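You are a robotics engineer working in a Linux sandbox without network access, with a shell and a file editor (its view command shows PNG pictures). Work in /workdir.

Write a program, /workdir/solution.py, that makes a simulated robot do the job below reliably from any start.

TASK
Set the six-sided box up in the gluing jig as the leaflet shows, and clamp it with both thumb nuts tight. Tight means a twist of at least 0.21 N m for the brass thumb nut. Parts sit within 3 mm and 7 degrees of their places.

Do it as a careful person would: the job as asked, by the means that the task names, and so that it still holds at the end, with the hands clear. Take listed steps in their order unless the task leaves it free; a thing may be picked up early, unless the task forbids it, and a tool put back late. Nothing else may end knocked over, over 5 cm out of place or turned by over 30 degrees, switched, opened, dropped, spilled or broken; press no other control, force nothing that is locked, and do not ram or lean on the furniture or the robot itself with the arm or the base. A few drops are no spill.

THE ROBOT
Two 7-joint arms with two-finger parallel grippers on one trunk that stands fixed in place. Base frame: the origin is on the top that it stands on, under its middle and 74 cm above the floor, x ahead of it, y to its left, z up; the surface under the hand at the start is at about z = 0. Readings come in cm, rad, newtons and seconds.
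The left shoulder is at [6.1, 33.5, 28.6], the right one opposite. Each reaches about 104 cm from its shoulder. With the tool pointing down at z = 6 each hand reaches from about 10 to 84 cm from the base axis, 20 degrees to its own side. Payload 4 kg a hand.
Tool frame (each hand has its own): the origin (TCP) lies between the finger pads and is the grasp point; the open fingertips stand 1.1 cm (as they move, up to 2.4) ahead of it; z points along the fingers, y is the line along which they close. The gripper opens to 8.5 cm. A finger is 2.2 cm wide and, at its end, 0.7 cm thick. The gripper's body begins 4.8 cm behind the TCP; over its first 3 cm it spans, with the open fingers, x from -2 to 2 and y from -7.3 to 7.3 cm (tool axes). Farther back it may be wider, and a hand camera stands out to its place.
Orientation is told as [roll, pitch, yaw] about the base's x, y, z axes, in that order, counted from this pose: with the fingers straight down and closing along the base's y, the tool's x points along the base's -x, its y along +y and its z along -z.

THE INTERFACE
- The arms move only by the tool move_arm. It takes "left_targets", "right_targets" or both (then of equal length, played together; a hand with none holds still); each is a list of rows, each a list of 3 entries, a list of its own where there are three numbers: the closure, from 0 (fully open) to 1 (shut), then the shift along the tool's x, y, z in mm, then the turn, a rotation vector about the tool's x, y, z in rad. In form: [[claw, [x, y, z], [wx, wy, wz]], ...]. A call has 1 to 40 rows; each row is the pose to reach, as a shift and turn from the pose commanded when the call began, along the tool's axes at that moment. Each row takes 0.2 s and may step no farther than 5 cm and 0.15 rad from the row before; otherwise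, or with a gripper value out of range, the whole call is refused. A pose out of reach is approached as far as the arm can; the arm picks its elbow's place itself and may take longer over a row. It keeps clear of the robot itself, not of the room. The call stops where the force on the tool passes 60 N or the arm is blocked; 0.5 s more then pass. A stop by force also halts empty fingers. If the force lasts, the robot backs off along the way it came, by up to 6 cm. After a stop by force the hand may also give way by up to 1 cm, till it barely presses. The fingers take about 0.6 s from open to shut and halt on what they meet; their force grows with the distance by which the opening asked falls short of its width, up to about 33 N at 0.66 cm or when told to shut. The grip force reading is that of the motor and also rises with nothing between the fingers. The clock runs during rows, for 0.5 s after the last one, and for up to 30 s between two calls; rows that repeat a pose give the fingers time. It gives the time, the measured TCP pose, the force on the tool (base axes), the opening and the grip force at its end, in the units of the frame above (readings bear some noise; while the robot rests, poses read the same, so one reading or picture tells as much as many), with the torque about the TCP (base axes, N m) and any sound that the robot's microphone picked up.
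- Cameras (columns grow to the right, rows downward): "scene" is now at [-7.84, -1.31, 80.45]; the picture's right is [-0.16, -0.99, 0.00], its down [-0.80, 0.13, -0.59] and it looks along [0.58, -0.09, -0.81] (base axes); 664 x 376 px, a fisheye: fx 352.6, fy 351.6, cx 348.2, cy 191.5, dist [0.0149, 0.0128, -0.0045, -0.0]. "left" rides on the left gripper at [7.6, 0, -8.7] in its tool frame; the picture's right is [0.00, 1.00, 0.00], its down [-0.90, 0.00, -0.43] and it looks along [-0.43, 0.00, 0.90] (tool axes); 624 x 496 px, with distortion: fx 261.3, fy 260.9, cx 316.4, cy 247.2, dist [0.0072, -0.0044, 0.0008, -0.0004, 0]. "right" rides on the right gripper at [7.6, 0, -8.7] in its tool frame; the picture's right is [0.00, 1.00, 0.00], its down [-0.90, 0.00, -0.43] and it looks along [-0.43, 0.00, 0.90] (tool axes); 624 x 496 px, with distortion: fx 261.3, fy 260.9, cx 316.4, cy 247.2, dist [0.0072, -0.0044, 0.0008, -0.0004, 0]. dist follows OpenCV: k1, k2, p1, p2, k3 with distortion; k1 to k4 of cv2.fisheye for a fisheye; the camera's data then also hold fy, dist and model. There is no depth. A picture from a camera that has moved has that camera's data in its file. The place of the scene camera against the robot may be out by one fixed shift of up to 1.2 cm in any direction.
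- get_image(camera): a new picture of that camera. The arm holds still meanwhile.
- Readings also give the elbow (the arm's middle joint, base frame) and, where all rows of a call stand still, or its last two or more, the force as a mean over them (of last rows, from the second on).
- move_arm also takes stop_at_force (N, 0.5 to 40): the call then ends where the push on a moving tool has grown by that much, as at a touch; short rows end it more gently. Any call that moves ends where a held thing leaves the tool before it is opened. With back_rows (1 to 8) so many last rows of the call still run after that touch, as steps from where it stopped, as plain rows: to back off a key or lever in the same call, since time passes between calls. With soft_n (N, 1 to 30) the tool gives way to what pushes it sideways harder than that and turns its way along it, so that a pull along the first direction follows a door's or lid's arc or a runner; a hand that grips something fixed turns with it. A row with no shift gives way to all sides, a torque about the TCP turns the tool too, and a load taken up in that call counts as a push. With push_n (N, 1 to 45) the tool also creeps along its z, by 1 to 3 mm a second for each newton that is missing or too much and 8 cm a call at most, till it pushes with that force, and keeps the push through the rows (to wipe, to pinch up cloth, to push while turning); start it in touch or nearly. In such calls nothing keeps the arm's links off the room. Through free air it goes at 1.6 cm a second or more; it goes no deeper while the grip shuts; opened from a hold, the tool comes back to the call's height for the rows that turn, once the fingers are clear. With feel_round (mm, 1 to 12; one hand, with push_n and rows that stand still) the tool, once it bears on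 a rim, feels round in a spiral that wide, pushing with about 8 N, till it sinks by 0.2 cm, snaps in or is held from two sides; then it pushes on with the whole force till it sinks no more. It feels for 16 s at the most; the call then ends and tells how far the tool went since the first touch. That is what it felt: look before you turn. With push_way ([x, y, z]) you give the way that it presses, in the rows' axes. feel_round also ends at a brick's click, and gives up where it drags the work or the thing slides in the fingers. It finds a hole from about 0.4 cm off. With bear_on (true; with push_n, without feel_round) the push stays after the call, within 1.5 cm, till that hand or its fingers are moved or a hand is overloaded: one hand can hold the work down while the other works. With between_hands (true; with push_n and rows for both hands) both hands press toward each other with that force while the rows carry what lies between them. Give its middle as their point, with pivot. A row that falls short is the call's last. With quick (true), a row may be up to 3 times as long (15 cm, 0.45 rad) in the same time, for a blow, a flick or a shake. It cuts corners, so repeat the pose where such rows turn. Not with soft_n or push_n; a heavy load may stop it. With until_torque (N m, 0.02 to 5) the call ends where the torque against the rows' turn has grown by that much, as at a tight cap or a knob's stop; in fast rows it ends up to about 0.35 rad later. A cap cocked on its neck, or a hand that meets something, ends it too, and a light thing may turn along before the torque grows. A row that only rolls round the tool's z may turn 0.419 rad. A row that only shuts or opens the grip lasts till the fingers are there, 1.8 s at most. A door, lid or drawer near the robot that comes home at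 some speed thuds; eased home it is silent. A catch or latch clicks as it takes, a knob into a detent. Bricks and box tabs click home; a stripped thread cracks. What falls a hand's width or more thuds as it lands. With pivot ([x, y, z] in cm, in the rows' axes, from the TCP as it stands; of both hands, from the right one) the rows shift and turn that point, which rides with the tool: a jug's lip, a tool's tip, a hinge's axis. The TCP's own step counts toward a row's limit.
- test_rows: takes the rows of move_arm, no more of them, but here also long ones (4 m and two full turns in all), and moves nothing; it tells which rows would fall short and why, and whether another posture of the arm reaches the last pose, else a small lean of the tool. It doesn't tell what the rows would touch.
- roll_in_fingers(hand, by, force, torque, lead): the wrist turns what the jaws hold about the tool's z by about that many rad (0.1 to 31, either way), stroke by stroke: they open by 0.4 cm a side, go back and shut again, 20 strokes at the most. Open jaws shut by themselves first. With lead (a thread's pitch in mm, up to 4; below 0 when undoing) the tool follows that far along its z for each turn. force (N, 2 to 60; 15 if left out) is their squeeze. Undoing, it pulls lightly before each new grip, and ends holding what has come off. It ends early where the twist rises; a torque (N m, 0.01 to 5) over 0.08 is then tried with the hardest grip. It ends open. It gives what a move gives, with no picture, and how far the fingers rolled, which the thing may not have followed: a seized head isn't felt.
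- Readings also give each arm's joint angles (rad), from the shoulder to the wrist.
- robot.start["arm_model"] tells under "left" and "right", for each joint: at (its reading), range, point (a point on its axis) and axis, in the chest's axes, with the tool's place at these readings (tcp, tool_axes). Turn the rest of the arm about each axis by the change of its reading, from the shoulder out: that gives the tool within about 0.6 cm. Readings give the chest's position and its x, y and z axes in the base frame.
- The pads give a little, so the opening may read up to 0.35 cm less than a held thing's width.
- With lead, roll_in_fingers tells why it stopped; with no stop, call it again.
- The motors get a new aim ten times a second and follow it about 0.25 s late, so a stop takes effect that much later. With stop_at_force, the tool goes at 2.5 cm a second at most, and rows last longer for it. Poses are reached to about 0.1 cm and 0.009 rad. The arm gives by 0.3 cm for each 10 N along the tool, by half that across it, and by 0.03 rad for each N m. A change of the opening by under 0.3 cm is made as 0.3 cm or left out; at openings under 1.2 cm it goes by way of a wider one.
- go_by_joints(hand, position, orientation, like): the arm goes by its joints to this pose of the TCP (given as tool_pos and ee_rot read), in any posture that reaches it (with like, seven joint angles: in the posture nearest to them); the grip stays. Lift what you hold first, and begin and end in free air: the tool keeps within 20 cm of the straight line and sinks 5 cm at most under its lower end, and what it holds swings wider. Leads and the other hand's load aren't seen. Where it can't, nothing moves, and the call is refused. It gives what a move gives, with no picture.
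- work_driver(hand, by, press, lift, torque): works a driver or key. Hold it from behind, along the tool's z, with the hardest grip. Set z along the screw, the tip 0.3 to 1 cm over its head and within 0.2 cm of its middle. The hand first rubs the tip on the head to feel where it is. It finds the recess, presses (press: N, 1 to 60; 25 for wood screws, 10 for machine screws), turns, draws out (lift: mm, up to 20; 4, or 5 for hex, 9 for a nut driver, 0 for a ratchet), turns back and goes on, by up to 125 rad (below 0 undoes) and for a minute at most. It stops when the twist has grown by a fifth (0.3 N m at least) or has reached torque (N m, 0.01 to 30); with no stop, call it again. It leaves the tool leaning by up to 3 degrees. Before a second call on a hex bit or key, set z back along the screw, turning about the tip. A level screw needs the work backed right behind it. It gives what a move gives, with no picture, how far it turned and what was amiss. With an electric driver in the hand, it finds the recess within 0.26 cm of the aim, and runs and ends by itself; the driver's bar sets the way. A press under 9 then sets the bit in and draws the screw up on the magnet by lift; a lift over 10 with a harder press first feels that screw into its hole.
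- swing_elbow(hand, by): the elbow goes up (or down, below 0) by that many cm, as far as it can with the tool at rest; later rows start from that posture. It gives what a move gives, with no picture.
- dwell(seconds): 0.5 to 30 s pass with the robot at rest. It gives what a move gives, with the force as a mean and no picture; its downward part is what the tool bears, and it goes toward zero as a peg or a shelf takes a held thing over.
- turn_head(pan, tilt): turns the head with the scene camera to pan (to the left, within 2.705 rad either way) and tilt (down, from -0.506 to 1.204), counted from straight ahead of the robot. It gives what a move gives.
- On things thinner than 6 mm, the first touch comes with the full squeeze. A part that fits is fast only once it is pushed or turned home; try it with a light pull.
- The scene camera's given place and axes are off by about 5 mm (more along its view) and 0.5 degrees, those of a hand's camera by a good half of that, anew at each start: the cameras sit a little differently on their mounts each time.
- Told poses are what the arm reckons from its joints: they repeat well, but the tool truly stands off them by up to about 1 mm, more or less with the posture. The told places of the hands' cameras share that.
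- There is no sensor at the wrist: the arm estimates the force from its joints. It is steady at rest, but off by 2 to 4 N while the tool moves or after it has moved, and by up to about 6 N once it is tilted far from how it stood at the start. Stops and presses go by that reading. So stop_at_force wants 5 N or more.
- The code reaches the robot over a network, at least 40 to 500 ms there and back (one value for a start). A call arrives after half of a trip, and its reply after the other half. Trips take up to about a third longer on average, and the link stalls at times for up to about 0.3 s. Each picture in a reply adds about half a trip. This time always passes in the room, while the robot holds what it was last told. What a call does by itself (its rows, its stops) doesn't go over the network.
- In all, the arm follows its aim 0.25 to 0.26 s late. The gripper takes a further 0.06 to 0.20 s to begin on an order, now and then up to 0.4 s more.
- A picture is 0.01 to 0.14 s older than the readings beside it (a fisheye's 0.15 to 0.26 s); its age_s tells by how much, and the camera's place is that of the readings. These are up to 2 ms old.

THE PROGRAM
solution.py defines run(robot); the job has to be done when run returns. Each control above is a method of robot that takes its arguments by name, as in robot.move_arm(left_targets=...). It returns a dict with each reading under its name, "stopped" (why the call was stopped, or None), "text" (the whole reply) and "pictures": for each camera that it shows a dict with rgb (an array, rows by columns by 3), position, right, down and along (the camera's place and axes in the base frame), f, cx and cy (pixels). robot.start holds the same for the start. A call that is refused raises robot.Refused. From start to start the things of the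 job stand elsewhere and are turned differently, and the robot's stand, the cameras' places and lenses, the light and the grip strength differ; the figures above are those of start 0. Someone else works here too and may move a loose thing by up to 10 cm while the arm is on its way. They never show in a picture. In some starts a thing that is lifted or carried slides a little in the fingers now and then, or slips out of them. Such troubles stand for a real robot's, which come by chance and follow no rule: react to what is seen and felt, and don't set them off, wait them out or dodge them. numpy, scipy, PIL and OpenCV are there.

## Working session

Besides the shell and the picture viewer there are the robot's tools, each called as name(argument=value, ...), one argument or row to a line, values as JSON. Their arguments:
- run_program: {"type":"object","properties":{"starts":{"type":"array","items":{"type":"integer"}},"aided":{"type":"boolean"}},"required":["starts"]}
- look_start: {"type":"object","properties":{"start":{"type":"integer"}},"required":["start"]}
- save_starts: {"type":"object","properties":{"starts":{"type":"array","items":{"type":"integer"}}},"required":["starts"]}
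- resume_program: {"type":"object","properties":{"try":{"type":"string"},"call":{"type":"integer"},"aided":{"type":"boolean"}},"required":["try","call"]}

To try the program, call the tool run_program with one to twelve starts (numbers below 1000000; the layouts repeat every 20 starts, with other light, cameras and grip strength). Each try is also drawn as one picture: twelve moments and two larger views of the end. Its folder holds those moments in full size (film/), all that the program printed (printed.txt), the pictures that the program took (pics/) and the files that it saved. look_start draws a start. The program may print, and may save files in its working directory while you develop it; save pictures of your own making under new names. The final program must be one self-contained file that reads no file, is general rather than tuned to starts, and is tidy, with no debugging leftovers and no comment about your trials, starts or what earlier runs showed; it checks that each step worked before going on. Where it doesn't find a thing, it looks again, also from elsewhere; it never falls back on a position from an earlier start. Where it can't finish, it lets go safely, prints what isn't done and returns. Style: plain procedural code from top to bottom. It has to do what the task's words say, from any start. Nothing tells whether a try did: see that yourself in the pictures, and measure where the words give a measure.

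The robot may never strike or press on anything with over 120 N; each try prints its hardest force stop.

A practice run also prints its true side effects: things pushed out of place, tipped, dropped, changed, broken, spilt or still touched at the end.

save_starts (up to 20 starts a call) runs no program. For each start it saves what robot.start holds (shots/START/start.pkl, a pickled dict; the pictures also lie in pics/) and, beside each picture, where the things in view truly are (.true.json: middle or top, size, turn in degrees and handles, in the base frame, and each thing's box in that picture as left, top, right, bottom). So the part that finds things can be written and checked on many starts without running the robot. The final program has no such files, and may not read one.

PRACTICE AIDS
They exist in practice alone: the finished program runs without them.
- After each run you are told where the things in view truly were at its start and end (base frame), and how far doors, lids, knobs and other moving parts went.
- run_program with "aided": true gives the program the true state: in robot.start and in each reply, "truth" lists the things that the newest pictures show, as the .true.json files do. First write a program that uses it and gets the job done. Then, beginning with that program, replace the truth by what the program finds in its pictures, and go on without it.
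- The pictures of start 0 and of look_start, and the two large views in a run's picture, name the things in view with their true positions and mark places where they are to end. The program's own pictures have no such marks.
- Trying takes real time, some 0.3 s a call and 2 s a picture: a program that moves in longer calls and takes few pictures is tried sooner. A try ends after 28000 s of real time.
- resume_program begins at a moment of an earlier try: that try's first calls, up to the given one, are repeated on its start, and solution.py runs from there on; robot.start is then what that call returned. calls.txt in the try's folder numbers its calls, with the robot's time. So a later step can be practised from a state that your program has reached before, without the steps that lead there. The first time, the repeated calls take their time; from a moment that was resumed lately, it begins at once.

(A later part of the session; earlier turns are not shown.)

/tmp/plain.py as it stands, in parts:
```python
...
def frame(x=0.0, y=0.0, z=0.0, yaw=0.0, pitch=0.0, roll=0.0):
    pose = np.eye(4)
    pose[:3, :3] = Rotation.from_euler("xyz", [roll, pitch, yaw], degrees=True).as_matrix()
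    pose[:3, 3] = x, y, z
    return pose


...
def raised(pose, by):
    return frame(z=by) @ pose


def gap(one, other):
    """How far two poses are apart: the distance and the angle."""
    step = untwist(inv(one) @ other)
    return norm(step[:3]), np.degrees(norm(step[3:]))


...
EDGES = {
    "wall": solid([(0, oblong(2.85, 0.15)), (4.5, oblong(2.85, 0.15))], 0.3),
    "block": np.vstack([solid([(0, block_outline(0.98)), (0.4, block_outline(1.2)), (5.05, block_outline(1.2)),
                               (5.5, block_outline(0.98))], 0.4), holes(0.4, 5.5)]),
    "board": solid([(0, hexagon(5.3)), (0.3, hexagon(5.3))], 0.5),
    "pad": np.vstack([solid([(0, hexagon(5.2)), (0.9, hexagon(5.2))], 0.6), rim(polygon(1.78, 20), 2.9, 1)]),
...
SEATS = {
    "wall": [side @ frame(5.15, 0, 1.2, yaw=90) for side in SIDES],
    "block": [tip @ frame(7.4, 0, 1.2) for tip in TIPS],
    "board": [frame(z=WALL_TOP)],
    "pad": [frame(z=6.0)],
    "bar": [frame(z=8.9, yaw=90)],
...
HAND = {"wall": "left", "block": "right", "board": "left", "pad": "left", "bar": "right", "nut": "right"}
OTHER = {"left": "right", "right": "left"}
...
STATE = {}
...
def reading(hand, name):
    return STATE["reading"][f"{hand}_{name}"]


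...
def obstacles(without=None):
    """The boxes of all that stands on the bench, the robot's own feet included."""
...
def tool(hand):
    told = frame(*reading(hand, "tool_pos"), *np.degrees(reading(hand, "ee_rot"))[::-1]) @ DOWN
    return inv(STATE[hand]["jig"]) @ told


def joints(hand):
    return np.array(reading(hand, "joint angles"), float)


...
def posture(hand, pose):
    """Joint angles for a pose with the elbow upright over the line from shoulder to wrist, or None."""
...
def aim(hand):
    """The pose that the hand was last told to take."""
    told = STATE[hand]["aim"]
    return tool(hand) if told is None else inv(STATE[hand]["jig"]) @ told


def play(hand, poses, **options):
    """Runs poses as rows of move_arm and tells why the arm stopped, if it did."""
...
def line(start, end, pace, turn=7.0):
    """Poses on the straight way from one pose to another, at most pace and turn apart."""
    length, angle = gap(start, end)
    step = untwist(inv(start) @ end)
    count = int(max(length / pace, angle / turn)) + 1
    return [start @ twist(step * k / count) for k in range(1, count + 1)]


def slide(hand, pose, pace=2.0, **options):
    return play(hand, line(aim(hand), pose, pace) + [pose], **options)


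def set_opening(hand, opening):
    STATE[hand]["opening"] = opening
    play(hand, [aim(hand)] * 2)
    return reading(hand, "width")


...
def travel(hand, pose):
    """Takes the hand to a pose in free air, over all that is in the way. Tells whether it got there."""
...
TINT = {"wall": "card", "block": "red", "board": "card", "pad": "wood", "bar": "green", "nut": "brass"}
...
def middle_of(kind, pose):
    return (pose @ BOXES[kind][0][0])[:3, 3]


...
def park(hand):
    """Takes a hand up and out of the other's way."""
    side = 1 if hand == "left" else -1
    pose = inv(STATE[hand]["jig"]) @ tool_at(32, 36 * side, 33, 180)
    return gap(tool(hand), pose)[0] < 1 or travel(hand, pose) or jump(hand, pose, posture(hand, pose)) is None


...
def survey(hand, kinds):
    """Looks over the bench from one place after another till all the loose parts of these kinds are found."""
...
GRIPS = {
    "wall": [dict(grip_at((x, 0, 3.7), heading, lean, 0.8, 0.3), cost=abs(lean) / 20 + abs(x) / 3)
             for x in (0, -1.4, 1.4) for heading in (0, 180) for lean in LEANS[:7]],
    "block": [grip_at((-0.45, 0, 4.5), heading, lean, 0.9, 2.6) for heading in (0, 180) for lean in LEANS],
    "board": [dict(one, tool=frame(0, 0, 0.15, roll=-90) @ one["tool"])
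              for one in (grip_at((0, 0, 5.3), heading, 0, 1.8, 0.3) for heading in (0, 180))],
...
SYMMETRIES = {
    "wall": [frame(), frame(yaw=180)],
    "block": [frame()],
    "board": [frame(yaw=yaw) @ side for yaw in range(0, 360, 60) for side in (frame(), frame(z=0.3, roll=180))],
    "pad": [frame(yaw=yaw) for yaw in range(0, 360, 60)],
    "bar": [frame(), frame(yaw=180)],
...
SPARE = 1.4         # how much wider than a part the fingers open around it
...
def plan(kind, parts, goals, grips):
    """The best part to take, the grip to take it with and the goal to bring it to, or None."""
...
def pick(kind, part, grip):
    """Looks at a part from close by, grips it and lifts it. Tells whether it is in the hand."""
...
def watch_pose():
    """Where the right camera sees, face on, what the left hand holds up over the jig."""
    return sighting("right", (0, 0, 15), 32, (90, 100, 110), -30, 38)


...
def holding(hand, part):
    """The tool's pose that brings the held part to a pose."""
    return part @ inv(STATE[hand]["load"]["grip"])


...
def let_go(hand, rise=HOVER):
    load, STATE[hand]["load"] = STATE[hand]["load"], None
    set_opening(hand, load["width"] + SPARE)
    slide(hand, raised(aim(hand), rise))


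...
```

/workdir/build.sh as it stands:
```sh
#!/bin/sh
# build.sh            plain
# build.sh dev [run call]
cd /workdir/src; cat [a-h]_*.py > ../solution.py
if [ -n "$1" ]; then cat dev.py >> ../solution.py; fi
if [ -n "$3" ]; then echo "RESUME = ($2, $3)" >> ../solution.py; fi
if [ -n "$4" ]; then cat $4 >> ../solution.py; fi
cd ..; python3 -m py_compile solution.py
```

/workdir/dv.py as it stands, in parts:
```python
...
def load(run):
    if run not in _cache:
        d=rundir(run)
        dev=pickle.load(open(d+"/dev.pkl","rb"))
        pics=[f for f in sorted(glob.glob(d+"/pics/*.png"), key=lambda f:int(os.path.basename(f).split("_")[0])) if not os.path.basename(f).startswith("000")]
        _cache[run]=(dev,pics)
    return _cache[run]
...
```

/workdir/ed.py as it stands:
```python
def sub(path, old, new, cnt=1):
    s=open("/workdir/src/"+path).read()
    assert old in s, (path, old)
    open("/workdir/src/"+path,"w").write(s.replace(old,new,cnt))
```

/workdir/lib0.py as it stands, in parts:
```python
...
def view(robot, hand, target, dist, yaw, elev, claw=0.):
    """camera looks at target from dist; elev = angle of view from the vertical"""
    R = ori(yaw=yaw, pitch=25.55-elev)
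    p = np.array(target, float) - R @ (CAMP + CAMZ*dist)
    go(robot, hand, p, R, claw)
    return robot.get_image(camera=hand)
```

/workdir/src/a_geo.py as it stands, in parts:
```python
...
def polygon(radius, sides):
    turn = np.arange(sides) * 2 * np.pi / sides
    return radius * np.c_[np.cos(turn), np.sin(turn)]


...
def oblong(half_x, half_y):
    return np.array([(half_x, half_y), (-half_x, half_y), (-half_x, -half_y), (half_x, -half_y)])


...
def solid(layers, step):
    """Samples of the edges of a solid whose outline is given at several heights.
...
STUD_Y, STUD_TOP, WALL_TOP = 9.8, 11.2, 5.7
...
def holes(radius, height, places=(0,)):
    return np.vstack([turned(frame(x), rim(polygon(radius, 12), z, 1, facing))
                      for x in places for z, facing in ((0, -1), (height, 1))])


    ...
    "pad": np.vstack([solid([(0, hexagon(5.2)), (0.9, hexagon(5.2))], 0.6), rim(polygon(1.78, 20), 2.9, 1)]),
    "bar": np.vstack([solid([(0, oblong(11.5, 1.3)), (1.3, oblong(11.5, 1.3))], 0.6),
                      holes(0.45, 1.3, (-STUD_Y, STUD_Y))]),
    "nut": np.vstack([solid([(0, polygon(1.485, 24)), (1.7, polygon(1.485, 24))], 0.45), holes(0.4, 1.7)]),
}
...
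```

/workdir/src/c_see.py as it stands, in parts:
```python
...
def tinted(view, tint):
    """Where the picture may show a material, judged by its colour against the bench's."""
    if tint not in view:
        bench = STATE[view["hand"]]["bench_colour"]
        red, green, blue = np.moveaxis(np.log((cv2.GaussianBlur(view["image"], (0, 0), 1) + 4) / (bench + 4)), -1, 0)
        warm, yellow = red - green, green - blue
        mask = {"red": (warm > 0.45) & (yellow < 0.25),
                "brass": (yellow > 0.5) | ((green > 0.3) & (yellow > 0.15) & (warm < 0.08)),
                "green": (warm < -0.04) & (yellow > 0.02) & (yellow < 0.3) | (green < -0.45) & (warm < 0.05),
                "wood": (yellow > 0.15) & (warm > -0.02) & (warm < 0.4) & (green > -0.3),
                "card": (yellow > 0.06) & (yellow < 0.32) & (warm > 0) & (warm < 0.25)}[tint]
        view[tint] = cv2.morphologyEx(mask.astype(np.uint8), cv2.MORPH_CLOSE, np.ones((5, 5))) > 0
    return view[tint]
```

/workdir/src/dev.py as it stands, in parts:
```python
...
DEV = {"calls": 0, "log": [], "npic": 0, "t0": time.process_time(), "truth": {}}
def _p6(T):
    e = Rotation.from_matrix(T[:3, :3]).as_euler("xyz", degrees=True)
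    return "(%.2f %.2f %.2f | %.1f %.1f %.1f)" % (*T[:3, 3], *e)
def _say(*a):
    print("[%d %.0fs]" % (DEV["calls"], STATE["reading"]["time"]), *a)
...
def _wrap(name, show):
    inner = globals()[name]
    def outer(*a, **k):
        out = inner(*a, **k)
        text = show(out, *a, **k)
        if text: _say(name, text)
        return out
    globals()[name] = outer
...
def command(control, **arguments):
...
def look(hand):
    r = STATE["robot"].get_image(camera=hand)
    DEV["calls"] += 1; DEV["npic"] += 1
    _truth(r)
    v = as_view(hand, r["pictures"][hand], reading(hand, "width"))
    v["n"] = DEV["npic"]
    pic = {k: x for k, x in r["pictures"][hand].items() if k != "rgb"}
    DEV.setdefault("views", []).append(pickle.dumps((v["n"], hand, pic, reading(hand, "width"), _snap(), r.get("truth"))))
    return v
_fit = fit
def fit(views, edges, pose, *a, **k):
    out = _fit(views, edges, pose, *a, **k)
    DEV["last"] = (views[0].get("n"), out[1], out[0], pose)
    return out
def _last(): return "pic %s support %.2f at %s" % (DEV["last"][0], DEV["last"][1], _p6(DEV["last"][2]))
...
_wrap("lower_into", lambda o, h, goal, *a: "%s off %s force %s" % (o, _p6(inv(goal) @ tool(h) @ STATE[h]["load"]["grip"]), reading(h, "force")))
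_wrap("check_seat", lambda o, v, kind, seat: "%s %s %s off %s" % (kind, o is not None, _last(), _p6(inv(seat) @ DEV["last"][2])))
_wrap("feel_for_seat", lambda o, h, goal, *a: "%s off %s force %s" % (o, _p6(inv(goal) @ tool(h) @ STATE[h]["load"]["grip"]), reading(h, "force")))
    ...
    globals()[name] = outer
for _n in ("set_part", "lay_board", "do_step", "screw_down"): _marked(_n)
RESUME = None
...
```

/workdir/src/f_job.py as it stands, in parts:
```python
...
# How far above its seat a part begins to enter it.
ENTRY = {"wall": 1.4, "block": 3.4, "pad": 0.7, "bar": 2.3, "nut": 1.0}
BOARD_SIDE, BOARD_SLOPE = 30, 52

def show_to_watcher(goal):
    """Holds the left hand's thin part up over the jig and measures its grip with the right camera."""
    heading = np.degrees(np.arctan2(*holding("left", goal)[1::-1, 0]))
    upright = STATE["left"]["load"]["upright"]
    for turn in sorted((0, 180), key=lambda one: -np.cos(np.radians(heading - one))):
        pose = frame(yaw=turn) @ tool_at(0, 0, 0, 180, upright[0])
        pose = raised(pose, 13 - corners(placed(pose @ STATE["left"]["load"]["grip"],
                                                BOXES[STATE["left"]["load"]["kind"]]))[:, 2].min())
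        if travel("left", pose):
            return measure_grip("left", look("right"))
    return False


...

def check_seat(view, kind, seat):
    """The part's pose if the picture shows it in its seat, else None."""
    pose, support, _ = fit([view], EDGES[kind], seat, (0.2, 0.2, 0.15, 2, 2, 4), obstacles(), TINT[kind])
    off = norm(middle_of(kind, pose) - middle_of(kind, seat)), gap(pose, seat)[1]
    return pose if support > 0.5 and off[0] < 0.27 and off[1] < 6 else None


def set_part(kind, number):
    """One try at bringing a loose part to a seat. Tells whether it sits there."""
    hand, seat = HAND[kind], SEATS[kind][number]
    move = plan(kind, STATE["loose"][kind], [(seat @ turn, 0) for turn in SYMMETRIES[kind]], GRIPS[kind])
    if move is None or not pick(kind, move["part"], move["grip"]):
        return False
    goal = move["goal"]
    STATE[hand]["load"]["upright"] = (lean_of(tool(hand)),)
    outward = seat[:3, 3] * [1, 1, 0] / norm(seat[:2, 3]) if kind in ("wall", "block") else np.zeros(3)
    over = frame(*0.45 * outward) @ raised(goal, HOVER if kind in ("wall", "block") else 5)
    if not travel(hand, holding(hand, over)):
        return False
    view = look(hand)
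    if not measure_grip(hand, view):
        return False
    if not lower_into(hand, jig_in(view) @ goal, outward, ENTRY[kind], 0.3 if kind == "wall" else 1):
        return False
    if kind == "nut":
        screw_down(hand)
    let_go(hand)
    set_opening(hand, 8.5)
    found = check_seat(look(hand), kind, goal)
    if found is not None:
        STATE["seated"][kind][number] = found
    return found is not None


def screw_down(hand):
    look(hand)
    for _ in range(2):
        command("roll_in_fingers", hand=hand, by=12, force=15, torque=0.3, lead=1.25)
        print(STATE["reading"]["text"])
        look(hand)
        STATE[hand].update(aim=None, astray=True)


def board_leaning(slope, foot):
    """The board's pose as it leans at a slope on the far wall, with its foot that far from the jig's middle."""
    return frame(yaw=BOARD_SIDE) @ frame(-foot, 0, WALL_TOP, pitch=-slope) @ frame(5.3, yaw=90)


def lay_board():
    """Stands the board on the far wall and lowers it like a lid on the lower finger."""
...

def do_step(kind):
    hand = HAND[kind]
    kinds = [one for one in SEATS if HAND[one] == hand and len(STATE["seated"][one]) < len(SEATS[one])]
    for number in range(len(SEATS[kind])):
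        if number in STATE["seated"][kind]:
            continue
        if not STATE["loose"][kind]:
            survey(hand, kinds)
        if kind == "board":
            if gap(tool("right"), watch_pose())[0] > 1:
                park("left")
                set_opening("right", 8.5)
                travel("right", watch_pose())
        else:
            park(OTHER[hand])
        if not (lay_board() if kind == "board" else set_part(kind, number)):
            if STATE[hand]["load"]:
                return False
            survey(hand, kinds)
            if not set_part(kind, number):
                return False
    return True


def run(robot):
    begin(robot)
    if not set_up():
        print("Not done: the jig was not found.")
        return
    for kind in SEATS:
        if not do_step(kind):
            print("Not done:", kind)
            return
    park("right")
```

View /workdir/runs/012_start0/film.png

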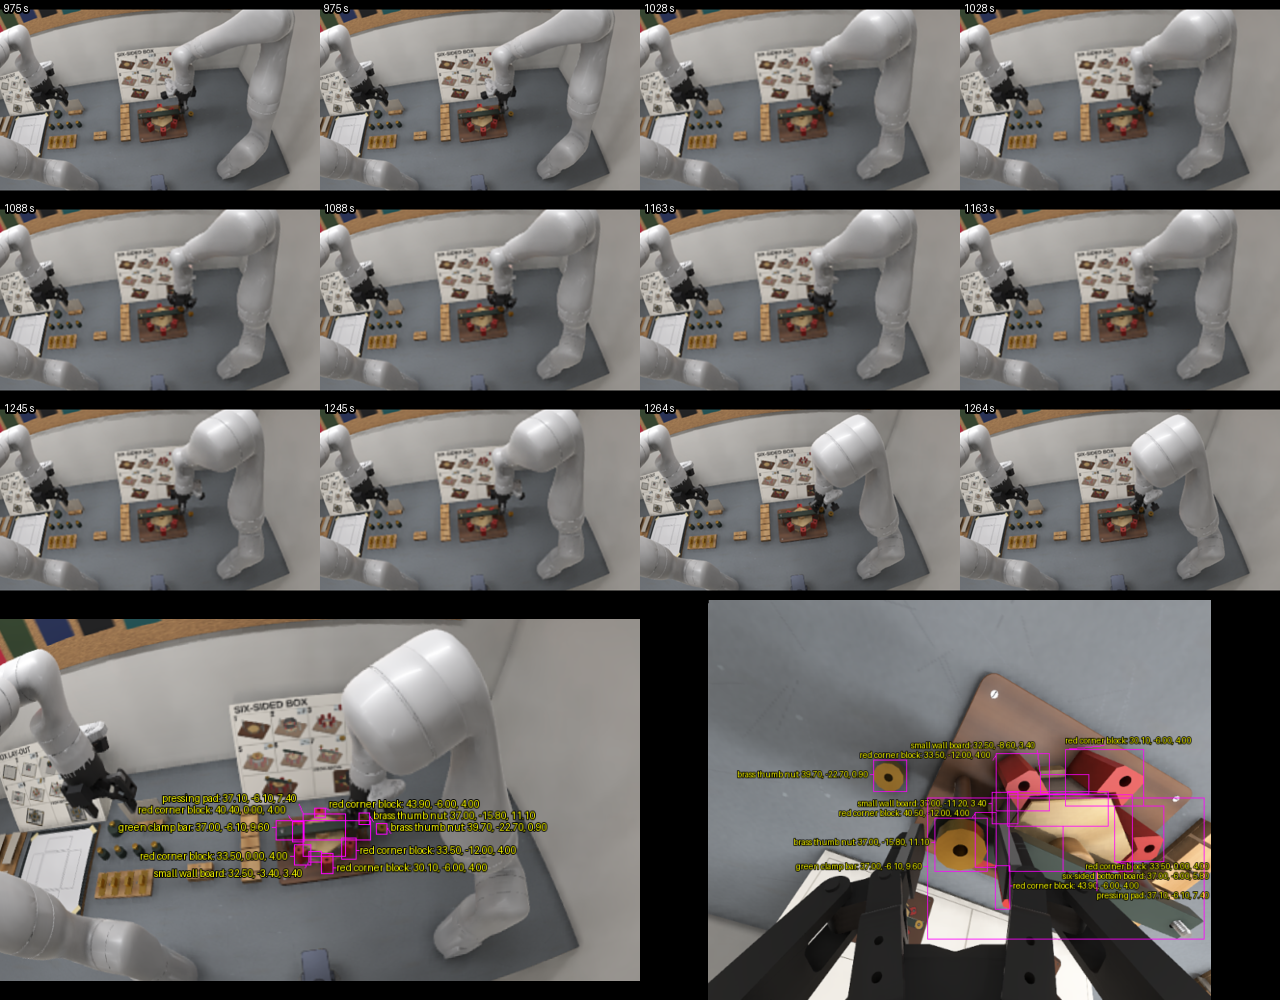

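```bash
cd /workdir; cat > x.py <<'E'
from ed import sub
sub("a_geo.py", """    "bar": np.vstack([solid([(0, oblong(11.5, 1.3)), (1.3, oblong(11.5, 1.3))], 0.6),
                      holes(0.45, 1.3, (-STUD_Y, STUD_Y))]),
    "nut": np.vstack([solid([(0, polygon(1.485, 24)), (1.7, polygon(1.485, 24))], 0.45), holes(0.4, 1.7)]),""",
"""    "bar": np.vstack([solid([(0, oblong(11.5, 1.3)), (1.3, oblong(11.5, 1.3))], 0.6),
                      holes(0.48, 1.3, (-STUD_Y, STUD_Y))]),
    "nut": np.vstack([solid([(0.5, polygon(1.45, 24)), (1.7, polygon(1.485, 24))], 0.45), holes(0.385, 1.7)]),""")
sub("c_see.py", """        red, green, blue = np.moveaxis(np.log((cv2.GaussianBlur(view["image"], (0, 0), 1) + 4) / (bench + 4)), -1, 0)
""", """        soft = cv2.GaussianBlur(view["image"], (0, 0), 1.8 if tint == "green" else 1)
        red, green, blue = np.moveaxis(np.log((soft + 4) / (bench + 4)), -1, 0)
""")
sub("c_see.py", """"green": (warm < -0.04) & (yellow > 0.02) & (yellow < 0.3) | (green < -0.45) & (warm < 0.05),""",
""""green": (yellow - warm > 0.044) & (yellow < 0.3) & (warm < 0.03) | (green < -0.45) & (warm < 0.05),""")
E
python3 x.py; ./build.sh; time python3 t2.py 0 1 2 3 4 5 6 7 8 9 10 11 12 13 14 15 16 17 18 19 2>&1 | grep -v "wall 0\|board 0" | cut -c1-170
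```

```text
0 left [106.58 112.07 118.93] jig (-0.3 -0.0 -0) 0.68 0.95 0.6
     wall 5  0.96 0.89 0.89 0.82 0.67 t=0.2
     board 1  0.92 t=0.1
     pad 1  0.87 t=0.6
0 right [106.4  112.11 117.83] jig (0.0 -0.4 -0) 0.72 0.88 0.8
     block 6  0.96 0.93 0.93 0.81 0.81 0.73 t=3.1
     bar 1  0.99 t=0.4
     nut 2  0.91 0.83!(2.6 -17.1 4) t=0.1
1 left [124.63 135.26 144.99] jig (0.2 0.3 -0) 0.7 0.95 0.8
     wall 5  0.80 0.77 0.76 0.71 0.60 t=0.2
     board 1  0.95 t=0.1
     pad 1  0.85 t=0.6
1 right [117.16 123.29 129.69] jig (-0.3 0.2 0) 0.81 0.98 1.2
     block 6  1.00 0.95 0.91 0.86 0.79 0.64 t=3.0
     bar 1  0.98 t=0.5
     nut 1  1.00 t=0.1
2 left [113.27 117.68 123.3 ] jig (-0.2 -0.3 -0) 0.71 0.93 0.8
     wall 3  0.95 0.93 0.60 t=0.1
     board 1  1.00 t=0.0
     pad 1  0.79 t=0.6
2 right [85.91 84.38 84.71] jig (-0.4 -0.6 -0) 0.71 0.98 1.8
     block 6  0.97 0.90 0.88 0.86 0.81 0.69 t=2.9
     bar 1  0.85 t=0.3
     nut 2  1.00!(2.3 -21.0 -5) 0.90 t=0.1
3 left [116.72 127.68 137.23] jig (0.1 0.4 -0) 0.68 0.9 0.8
     wall 3  0.83 0.73 0.65 t=0.2
     board 1  0.63 t=0.1
     pad 1  0.77 t=0.6
3 right [100.55 105.77 109.7 ] jig (0.2 -0.4 -0) 0.76 0.97 1.7
     block 5  1.00 0.99 0.85 0.77 0.75 t=3.2
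     bar 1  0.99 t=0.7
     nut 2  0.94!(-8.1 -47.0 2) 0.93 t=0.1
4 left [120.82 124.51 131.14] jig (0.2 0.2 -0) 0.71 0.94 0.8
     wall 5  0.85 0.85 0.72 0.66 0.56 t=0.2
     pad 1  0.72 t=0.7
4 right [120.42 123.22 125.69] jig (0.0 -0.1 -0) 0.71 0.99 2.2
     block 6  0.96 0.89 0.86 0.82 0.82 0.72 t=3.5
     bar 1  0.65 t=0.6
     nut 2  0.83!(-9.3 -30.1 3) 0.81 t=0.1
5 left [122.26 129.85 137.57] jig (0.1 -0.0 0) 0.74 0.95 0.5
     wall 4  0.98 0.86 0.73 0.72 t=0.2
     board 1  0.88 t=0.1
     pad 1  0.92 t=0.7
5 right [ 96.92  98.33 100.68] jig (0.1 -0.3 -0) 0.8 0.95 2.8
     block 5  1.00 0.99 0.97 0.93 0.85 t=3.2
     bar 1  0.93 t=0.9
     nut 0  t=0.0
6 left [115.89 115.55 111.71] jig (0.1 -0.0 0) 0.76 0.97 0.8
     wall 6  0.91 0.88 0.86 0.84 0.70 0.65 t=0.2
     board 1  0.95 t=0.1
     pad 1  0.88 t=0.5
6 right [109.3  106.37 100.82] jig (0.2 -0.1 0) 0.71 0.97 0.9
     block 5  0.94 0.90 0.89 0.89 0.78 t=2.7
     bar 1  0.93 t=0.7
     nut 2  1.00!(-2.7 -25.2 0) 0.95 t=0.1
7 left [109.42 111.84 105.54] jig (-0.4 -0.4 -0) 0.74 0.96 1.0
     wall 5  0.87 0.87 0.73 0.71 0.63!(8.3 17.9 90) t=0.2
     pad 1  0.84 t=0.7
     block 1  0.78 t=1.0
     bar 1  0.97 t=7.8
     nut 0  t=0.0
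8 left [131.37 136.61 142.7 ] jig (-0.0 0.1 -0) 0.72 0.95 0.7
     wall 6  1.00 0.96 0.91 0.89 0.89 0.78 t=0.3
     board 1  0.92 t=0.1
     pad 1  0.81 t=0.6
8 right [112.92 117.72 123.93] jig (-0.6 -0.3 -0) 0.78 0.97 1.0
     block 6  0.99 0.99 0.97 0.92 0.85 0.84 t=3.9
     bar 1  1.00 t=0.4
     nut 2  1.00 0.88!(-13.3 -22.4 5) t=0.1
9 left [86.78 89.95 97.29] jig (-0.6 0.3 -1) 0.67 0.92 0.9
     wall 4  0.79 0.78 0.72 0.61 t=0.2
     board 1  0.91 t=0.1
     pad 1  0.93 t=0.7
9 right [83.53 88.4  96.2 ] jig (-0.5 -0.1 0) 0.7 0.96 1.8
     block 6  0.86 0.85 0.81 0.80 0.75 0.58!(-13.6 -3.9 -39) t=3.7
     bar 1  0.95 t=0.8
     nut 2  0.98 0.98!(3.9 -47.5 -0) t=0.1
10 left [129.13 138.   139.85] jig (-0.0 -0.1 0) 0.75 0.94 0.8
     wall 4  0.95 0.71 0.59 0.59 t=0.2
     board 1  0.78 t=0.1
     pad 1  0.90 t=0.6
10 right [114.94 118.68 117.09] jig (-0.0 0.2 0) 0.82 0.96 2.2
     block 5  1.00 0.96 0.88 0.81 0.62 t=2.8
     bar 1  0.71 t=0.4
     nut 1  0.96!(-2.0 -42.3 -3) t=0.1
11 left [121.5  130.45 138.87] jig (-0.4 -0.1 -0) 0.7 0.95 0.6
     wall 6  0.84 0.80 0.64 0.62 0.60!(-7.5 18.9 90) 0.56 t=0.2
     board 1  0.63 t=0.1
     pad 1  0.90 t=0.7
11 right [ 98.35 101.23 105.54] jig (-0.0 0.2 0) 0.82 0.98 2.7
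     block 2  0.80 0.76 t=1.8
     bar 1  0.94 t=0.4
     nut 1  0.88 t=0.1
12 left [116.83 116.3  111.27] jig (0.2 0.3 0) 0.61 0.94 0.8
     wall 4  0.90 0.69 0.66 0.56 t=0.2
     board 1  0.60 t=0.1
     pad 1  0.73 t=0.6
12 right [100.11 100.12  96.72] jig (-0.0 -0.3 0) 0.78 0.93 2.7
     block 5  0.97 0.97 0.90 0.72 0.71!(-7.7 -40.2 13) t=3.1
     bar 1  0.88 t=0.3
     nut 1  0.71 t=0.1
13 left [101.92 105.27 109.34] jig (-0.3 0.0 -0) 0.7 0.96 0.8
     wall 4  0.91 0.89 0.87 0.68 t=0.1
     board 1  0.85 t=0.1
     pad 1  0.95 t=0.6
13 right [ 96.55  98.   100.24] jig (0.0 -0.2 -0) 0.76 0.93 2.5
     block 4  0.99 0.97 0.82 0.77 t=2.5
     bar 1  0.98 t=0.6
     nut 1  0.88 t=0.1
14 left [121.97 125.46 134.32] jig (0.0 0.1 0) 0.75 0.88 1.0
     wall 4  0.91 0.87 0.76 0.63 t=0.2
     pad 1  0.82 t=0.7
14 right [102.76 106.23 111.51] jig (0.4 0.1 -0) 0.74 0.95 3.2
     block 4  0.95 0.93 0.92 0.79 t=2.6
     bar 1  0.99 t=0.3
     nut 0  t=0.1
15 left [145.5  150.39 155.38] jig (0.1 -0.3 -0) 0.67 0.89 0.7
     wall 6  0.86 0.82 0.76 0.71 0.65 0.61 t=0.2
     board 1  0.71 t=0.1
     pad 1  0.73 t=0.6
15 right [86.76 88.18 90.09] jig (-0.1 0.0 0) 0.81 0.94 1.7
     block 5  0.97 0.92 0.85 0.81 0.80 t=3.7
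     bar 1  0.99 t=0.7
     nut 0  t=0.0
16 left [107.18 111.52 122.33] jig (-0.1 -0.0 0) 0.71 0.93 0.9
     wall 7  1.00 0.97 0.75 0.75 0.64 0.57 0.57 t=0.2
     board 1  0.90 t=0.1
     pad 1  0.76 t=0.7
16 right [81.98 84.22 91.89] jig (-0.3 -0.0 -0) 0.84 0.97 1.0
     block 4  0.96 0.89 0.89 0.70!(-1.2 -42.1 19) t=2.4
     bar 0  t=0.1
     nut 1  1.00!(8.0 -16.6 -1) t=0.1
17 left [106.68 112.26 116.6 ] jig (0.1 0.2 -0) 0.68 0.95 0.6
     wall 4  0.91 0.89 0.85 0.78 t=0.1
     board 1  0.76!(-4.0 32.2 91) t=0.0
     pad 1  0.81 t=0.5
17 right [93.24 94.99 99.02] jig (-0.4 -0.3 -0) 0.71 0.98 1.3
     block 5  1.00 0.99 0.99 0.77 0.66!(-21.6 -33.6 2) t=3.2
     bar 1  1.00 t=0.7
     nut 2  0.95 0.93!(-2.9 -27.2 -1) t=0.1
18 left [110.92 114.78 118.66] jig (-0.3 -0.0 -0) 0.71 0.98 0.7
     wall 7  0.98 0.87 0.84 0.76 0.71 0.62 0.58 t=0.3
     board 1  0.87 t=0.1
     pad 1  0.67 t=0.7
18 right [101.83 103.3  104.77] jig (-0.2 -0.1 0) 0.78 0.92 2.5
     block 4  0.85 0.83 0.81 0.58!(-5.8 -29.0 -3) t=2.4
     bar 1  0.69 t=0.6
     nut 0  t=0.1
19 left [80.13 81.96 85.38] jig (-0.2 -0.1 0) 0.72 0.95 1.2
     wall 6  1.00 1.00 0.71 0.71 0.71 0.59 t=0.2
     pad 1  0.80 t=0.7
19 right [92.92 94.98 99.56] jig (-0.4 -0.3 -0) 0.76 0.97 2.2
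     block 6  0.99 0.97 0.94 0.82 0.79 0.76 t=3.2
     bar 1  0.94 t=0.7
     nut 2  0.96 0.96!(-3.1 -41.3 -2) t=0.1
real	2m30.478s
user	2m39.243s
sys	0m0.519s
```

```bash
cd /workdir; python3 -c "
import json,glob
f=sorted(glob.glob('shots/3/pics/*right*.true.json'))[0]
d=json.load(open(f)); print(d.keys())
for t in d['things']: print(t)
" | cut -c1-300; cat runs/010*/printed.txt | cut -c1-220 | tail -60
```

```text
dict_keys(['time_s', 'things'])
{'name': 'small wall board', 'centre': [31.0, 18.5, 2.9], 'size': [5.7, 0.3, 4.5], 'yaw': -90.0, 'tilt': 0, 'foot_top_z': [0.6, 5.1], 'box': [497, 151, 553, 156]}
{'name': 'small wall board', 'centre': [34.6, 18.5, 2.9], 'size': [5.7, 0.3, 4.5], 'yaw': -90.0, 'tilt': 0, 'foot_top_z': [0.6, 5.1], 'box': [491, 173, 544, 181]}
{'name': 'small wall board', 'centre': [38.2, 18.5, 2.9], 'size': [5.7, 0.3, 4.5], 'yaw': -90.0, 'tilt': 0, 'foot_top_z': [0.6, 5.1], 'box': [485, 194, 536, 203]}
{'name': 'small wall board', 'centre': [41.8, 18.5, 2.9], 'size': [5.7, 0.3, 4.5], 'yaw': -90.0, 'tilt': 0, 'foot_top_z': [0.6, 5.1], 'box': [479, 213, 528, 223]}
{'name': 'small wall board', 'centre': [45.4, 18.5, 2.9], 'size': [5.7, 0.3, 4.5], 'yaw': -90.0, 'tilt': 0, 'foot_top_z': [0.6, 5.1], 'box': [474, 231, 521, 242]}
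{'name': 'small wall board', 'centre': [49.0, 18.5, 2.9], 'size': [5.7, 0.3, 4.5], 'yaw': -90.0, 'tilt': 0, 'foot_top_z': [0.6, 5.1], 'box': [470, 248, 514, 260]}
{'name': 'red corner block', 'centre': [41.7, -29.9, 2.8], 'size': [2.8, 2.6, 5.5], 'yaw': 99.0, 'tilt': 0, 'foot_top_z': [0.0, 5.5], 'box': [217, 204, 244, 230]}
{'name': 'red corner block', 'centre': [21.8, -1.0, 2.8], 'size': [2.8, 2.6, 5.5], 'yaw': -54.0, 'tilt': 0, 'foot_top_z': [0.0, 5.5], 'box': [395, 68, 430, 101]}
{'name': 'red corner block', 'centre': [23.9, -9.6, 2.8], 'size': [2.8, 2.6, 5.5], 'yaw': -156.0, 'tilt': 0, 'foot_top_z': [0.0, 5.5], 'box': [339, 88, 365, 116]}
{'name': 'red corner block', 'centre': [12.1, -23.3, 2.8], 'size': [2.8, 2.6, 5.5], 'yaw': -134.0, 'tilt': 0, 'foot_top_z': [0.0, 5.5], 'box': [233, -6, 268, 23]}
{'name': 'red corner block', 'centre': [48.6, -26.6, 2.8], 'size': [2.8, 2.6, 5.5], 'yaw': 56.0, 'tilt': 0, 'foot_top_z': [0.0, 5.5], 'box': [242, 237, 265, 266]}
{'name': 'red corner block', 'centre': [50.9, -48.5, 2.8], 'size': [2.8, 2.6, 5.5], 'yaw': 146.0, 'tilt': 0, 'foot_top_z': [0.0, 5.5], 'box': [123, 248, 157, 277]}
{'name': 'six-sided bottom board', 'centre': [33.0, 32.5, 5.9], 'size': [10.6, 12.2, 0.3], 'yaw': 180.0, 'tilt': 90, 'foot_top_z': [0.6, 11.2], 'box': [574, 164, 635, 177]}
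{'name': 'pressing pad', 'centre': [48.9, 31.8, 1.5], 'size': [10.4, 12.0, 2.9], 'yaw': -31.0, 'tilt': 0, 'foot_top_z': [0.0, 2.9], 'box': [518, 219, 586, 275]}
{'name': 'green clamp bar', 'centre': [37.0, -40.8, 0.7], 'size': [23.0, 2.6, 1.3], 'yaw': 178.0, 'tilt': 0, 'foot_top_z': [0.0, 1.3], 'box': [145, 115, 189, 247]}
{'name': 'brass thumb nut', 'centre': [34.4, -28.0, 0.9], 'size': [3.0, 3.0, 1.7], 'yaw': -154.0, 'tilt': 0, 'foot_top_z': [0.0, 1.7], 'box': [229, 164, 249, 182]}
[371 791s] MARK do_step wall
[371 791s] MARK do_step block
[371 791s] MARK do_step board
[371 791s] MARK do_step pad
[372 796s] MARK set_part pad 0
[372 796s] plan pad cost 0.0 part (12.66 35.48 -0.03 | -0.2 -0.1 16.0) grip (0.00 0.00 3.52 | 0.0 0.0 150.0)
[374 804s] go_by_joints left (12.64 35.48 10.51 | 179.9 -0.2 -14.1) [0.5, 0.6, 0.3] 8.51  
[375 804s] look_again pad pic 1 support 0.81 at (12.57 35.50 -0.05 | -0.2 -0.2 16.1) moved 0.10 0.1
[381 815s] pick pad False width 4.96
[384 820s] spot pic 2 pad 0.81(5.83 35.56 -0.02 | -0.2 0.0 14.5)
[384 820s] MARK set_part pad 0
[384 820s] plan pad cost 0.0 part (5.83 35.56 -0.02 | -0.2 0.0 14.5) grip (0.00 0.00 3.52 | 0.0 0.0 180.0)
[386 825s] look_again pad pic 3 support 0.94 at (5.78 35.63 -0.06 | -0.2 -0.1 14.7) moved 0.10 0.2
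[392 835s] pick pad True width 3.55
[394 841s] measure_grip True pic 4 support 0.82 change in part frame (0.03 0.05 0.08 | -0.0 0.0 -0.4)
[394 841s] jig_in pic 4 support 0.87 at (0.01 0.03 0.00 | 0.0 0.0 0.0)
[397 848s] lower_into True off (0.08 -0.03 -0.08 | -0.1 0.1 -0.2) force [1.5, -0.4, 1.6]
[401 852s] check_seat pad True pic 5 support 0.96 at (0.02 -0.05 5.86 | 0.2 0.1 -0.2) off (0.02 -0.05 -0.14 | 0.2 0.1 -0.2)
[401 852s] MARK do_step bar
[402 858s] MARK set_part bar 0
[402 858s] plan bar cost 1.7 part (19.58 -36.50 -0.00 | -0.0 0.0 125.9) grip (-1.92 0.00 2.81 | 0.0 -10.0 0.0)
[404 864s] look_again bar pic 6 support 0.33 at (19.74 -36.57 0.00 | -0.0 -0.1 125.8) moved 0.17 0.2
[404 864s] pick bar False width 8.51
[407 870s] spot pic 7 nut 0.81(2.77 -16.76 0.00 | 0.0 -0.0 -2.0) 0.75(3.70 -24.75 -0.00 | -0.0 -0.0 0.1)
[409 874s] spot pic 8 nut 0.77(3.74 -24.77 0.00 | 0.0 0.0 -1.0) 0.69(2.79 -16.82 0.00 | 0.0 0.0 -1.8)
[411 883s] go_by_joints right (-12.64 -46.12 26.09 | 179.9 -5.0 -0.2) [2.6, 1.7, -1.0] 8.51  
[412 883s] spot pic 9 nut 0.72(2.73 -16.88 0.00 | 0.0 -0.0 1.0) 0.70(3.68 -24.82 0.00 | 0.0 -0.0 2.4)
[414 893s] go_by_joints right (-20.77 1.42 24.13 | 179.8 -5.0 30.0) [0.6, 1.5, -0.7] 8.51  
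[415 893s] spot pic 10 nut 0.68(2.67 -16.74 -0.00 | 0.0 -0.0 -3.4)
[417 902s] go_by_joints right (18.67 -42.11 22.15 | 179.9 -5.1 -0.1) [2.3, 1.6, -1.5] 8.51  
[418 902s] spot pic 11 nut 0.72(2.83 -16.77 -0.00 | 0.0 0.0 -1.6)
[418 902s] travel FAILED right to (-27.69 -48.12 20.21 | 180.0 -5.0 -0.0)
[420 908s] spot pic 12 bar 0.99(19.58 -36.51 0.00 | -0.0 0.0 125.9)
[420 908s] spot pic 12 nut 0.80(2.74 -16.73 -0.00 | 0.0 0.0 -3.7) 0.73(3.69 -24.70 -0.00 | -0.0 -0.0 1.6)
[420 908s] MARK set_part bar 0
[420 908s] plan bar cost 1.7 part (19.58 -36.51 0.00 | -0.0 0.0 125.9) grip (-1.92 0.00 2.81 | 0.0 -10.0 0.0)
[422 915s] look_again bar pic 13 support 0.54 at (19.64 -36.48 -0.01 | -0.0 0.0 125.8) moved 0.06 0.0
[428 925s] pick bar True width 2.59
[430 936s] go_by_joints right (-0.01 1.96 16.75 | 179.8 10.0 90.0) [1.4, 2.6, -3.1] 2.59  
[431 936s] measure_grip True pic 14 support 0.71 change in part frame (0.05 -0.01 -0.08 | -0.0 -0.3 -0.0)
[431 936s] jig_in pic 14 support 0.86 at (-0.01 0.01 0.00 | 0.0 0.0 0.0)
[434 944s] lower_into True off (-0.00 -0.01 -0.01 | 0.1 -0.6 0.0) force [2.6, 2.6, 0.7]
[438 949s] check_seat bar True pic 15 support 0.81 at (-0.00 -0.19 8.86 | 0.3 0.2 -90.1) off (0.19 -0.00 -0.04 | 0.3 0.2 -0.1)
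[438 949s] MARK do_step nut
[438 949s] MARK set_part nut 0
[438 949s] plan nut cost 0.0 part (3.69 -24.70 -0.00 | -0.0 -0.0 1.6) grip (0.00 0.00 2.73 | 0.0 0.0 -150.0)
[440 958s] look_again nut pic 16 support 0.72 at (3.69 -24.72 -0.00 | -0.0 0.0 6.4) moved 0.02 4.8
[446 968s] pick nut True width 2.96
[448 971s] measure_grip True pic 17 support 0.78 change in part frame (0.09 0.06 0.12 | 0.6 -1.1 -0.0)
[448 971s] jig_in pic 17 support 0.78 at (0.00 -0.03 0.00 | 0.0 0.0 0.0)
[451 978s] move_arm right (0.01 -9.79 13.67 | 179.8 1.1 90.1) [1.3, 2.5, -0.5] 2.96 stopped in row 10 (right hand): the force on the tool changed by as mu 
[461 997s] feel_for_seat False off (0.08 0.05 0.81 | 0.0 -0.4 0.1) force [2.7, 4.3, -3.5]
[461 997s] lower_into False off (0.08 0.05 0.81 | 0.0 -0.4 0.1) force [2.7, 4.3, -3.5]
Not done: nut
[461 997s] cpu 25
```

```bash
cd /workdir; cat > x.py <<'E'
from ed import sub
s=open("src/f_job.py").read()
a=s.index("def screw_down(hand):"); b=s.index("def board_leaning")
s=s[:a]+'''def start_thread(hand, goal):
    """Turns the held nut onto its thread under a light push. Tells whether it then stands a light pull."""
    start = aim(hand) @ STATE[hand]["load"]["grip"]
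    turns = np.linspace(0, min(4.5, joints(hand)[6] + 2.4), 36)[1:]
    play(hand, [holding(hand, raised(start, -LEAD * turn / (2 * np.pi)) @ frame(yaw=-np.degrees(turn)))
                for turn in turns])
    here, level = aim(hand), tool(hand)[2, 3]
    play(hand, line(here, raised(here, 0.9), 0.08), stop_at_force=7)
    if tool(hand)[2, 3] > level + 0.45:
        return False
    slide(hand, raised(here, 0.1), 0.2)
    return True


def tighten(number):
    """Rolls a nut down its stud till the twist has risen twice running. Tells whether it is then tight on the bar."""
    hand, seat, grip = HAND["nut"], SEATS["nut"][number], GRIPS["nut"][0]
    poses = [seat @ frame(yaw=yaw) @ grip["tool"] for yaw in range(0, 360, 30)]
    pose = min((one for one in poses if posture(hand, one) is not None), key=lambda one: abs(posture(hand, one)[6] - 1.2))
    rises = 0
    for _ in range(8):
        if not travel(hand, raised(pose, 5)):
            return False
        set_opening(hand, 8.5)
        found = check_seat(look(hand), "nut", STATE["seated"]["nut"][number], 0.6)
        if found is None:
            return False
        STATE["seated"]["nut"][number] = frame(*seat[:2, 3], found[2, 3])
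        height = found[2, 3] - seat[2, 3]
        if rises >= 2:
            return height < 0.3
        set_opening(hand, grip["width"] + SPARE)
        if slide(hand, frame(*(found - seat)[:2, 3], max(height, 0.05)) @ pose, 0.5, stop_at_force=10):
            return False
        while rises < 2 and "twist" in (
                command("roll_in_fingers", hand=hand, by=14, force=15, torque=TIGHT, lead=10 * LEAD) or ""):
            rises += 1
        STATE[hand].update(aim=None, astray=True)
        set_opening(hand, grip["width"] + SPARE)
        slide(hand, raised(aim(hand), 4))
    return False


'''+s[b:]
open("src/f_job.py","w").write(s)
sub("f_job.py",'''"nut": 1.0}
''','''"nut": 0.3}
LEAD, THREAD_START, TIGHT = 0.125, 0.8, 0.35
''')
sub("f_job.py",'''def check_seat(view, kind, seat):
    """The part's pose if the picture shows it in its seat, else None."""
    pose, support, _ = fit([view], EDGES[kind], seat, (0.2, 0.2, 0.15, 2, 2, 4), obstacles(), TINT[kind])
    off = norm(middle_of(kind, pose) - middle_of(kind, seat)), gap(pose, seat)[1]
    return pose if support > 0.5 and off[0] < 0.27 and off[1] < 6 else None
''','''def check_seat(view, kind, seat, within=0.27):
    """The part's pose if the picture shows it in its seat, else None."""
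    slack = (0.2, 0.2, within * 0.55, 2, 2, 0 if kind == "nut" else 4)
    pose, support, _ = fit([view], EDGES[kind], seat, slack, obstacles(without=seat), TINT[kind])
    off = norm(middle_of(kind, pose) - middle_of(kind, seat)), gap(pose, seat)[1]
    return pose if support > 0.5 and off[0] < within and off[1] < 6 else None
''')
sub("f_job.py",'''    hand, seat = HAND[kind], SEATS[kind][number]
    move = plan(kind, STATE["loose"][kind], [(seat @ turn, 0) for turn in SYMMETRIES[kind]], GRIPS[kind])
    if move is None or not pick(kind, move["part"], move["grip"]):
        return False
    goal = move["goal"]
''','''    hand, seat = HAND[kind], raised(SEATS[kind][number], THREAD_START if kind == "nut" else 0)
    move = plan(kind, STATE["loose"][kind], [(seat @ turn, 0) for turn in SYMMETRIES[kind]], GRIPS[kind])
    if move is None or not pick(kind, move["part"], move["grip"]):
        return False
    goal = move["goal"]
    if kind == "nut":
        goals = [seat @ turn for turn in SYMMETRIES[kind] if posture(hand, holding(hand, seat @ turn)) is not None]
        goal = min(goals, key=lambda one: abs(posture(hand, holding(hand, one))[6] - 2))
''')
sub("f_job.py",'''    if kind == "nut":
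        screw_down(hand)
    let_go(hand)
    set_opening(hand, 8.5)
''','''    if kind == "nut" and not start_thread(hand, goal):
        return False
    let_go(hand)
    if kind == "nut":
        STATE["seated"][kind][number] = seat
        return tighten(number)
    set_opening(hand, 8.5)
''')
s=open("src/f_job.py").read()
s=s.replace('    look("right")\n','')
a=s.index("def do_step(kind):"); b=s.index("def run(robot)")
s=s[:a]+'''def do_step(kind):
    hand = HAND[kind]
    kinds = [one for one in SEATS if HAND[one] == hand and len(STATE["seated"][one]) < len(SEATS[one])]
    for number in range(len(SEATS[kind])):
        for attempt in range(3):
            if number in STATE["seated"][kind]:
                break
            if not STATE["loose"][kind]:
                survey(hand, kinds)
            if kind == "board":
                if gap(tool("right"), watch_pose())[0] > 1:
                    park("left")
                    set_opening("right", 8.5)
                    travel("right", watch_pose())
            else:
                park(OTHER[hand])
            if not (lay_board() if kind == "board" else set_part(kind, number)):
                if STATE[hand]["load"] or number in STATE["seated"][kind]:
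                    look(hand)
                    return False
                survey(hand, kinds)
        if number not in STATE["seated"][kind]:
            return False
    return True


'''+s[b:]
s=s.replace('''    park("right")
''','''    tighten(0)
    park("right")
''') if False else s
s=s.rstrip()
assert s.endswith('park("right")')
s=s[:-len('park("right")')]+'tighten(0)\n    park("right")\n'
open("src/f_job.py","w").write(s)
sub("dev.py",'"screw_down"','"tighten"')
sub("dev.py",'_wrap("check_seat", lambda o, v, kind, seat:','_wrap("start_thread", lambda o, h, g: "%s %s %s" % (o, _p6(tool(h)), reading(h, "force")))\n_wrap("check_seat", lambda o, v, kind, seat, *a:')
sub("dev.py",'''    v["n"] = DEV["npic"]
''','''    v["n"] = DEV["npic"]
    for h in OTHER:
        if STATE[h]["load"] and r.get("truth"):
            k = STATE[h]["load"]["kind"]
            at = STATE[h]["jig"] @ tool(h) @ STATE[h]["load"]["grip"]
            mid = middle_of(k, at)
            t = min(r["truth"], key=lambda t: norm(np.array(t["centre"]) - mid))
            _say("TRUE held", t["name"], "off in part axes", (np.array(t["centre"]) - mid) @ at[:3, :3], "tilt", t["tilt"], "yaw", t["yaw"], "believed", _p6(at))
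''')
E
python3 x.py; ./build.sh dev; grep -n "def run" -A14 src/f_job.py
```

```text
193:def run(robot):
194-    begin(robot)
195-    if not set_up():
196-        print("Not done: the jig was not found.")
197-        return
198-    for kind in SEATS:
199-        if not do_step(kind):
200-            print("Not done:", kind)
201-            return
202-    tighten(0)
203-    park("right")
```

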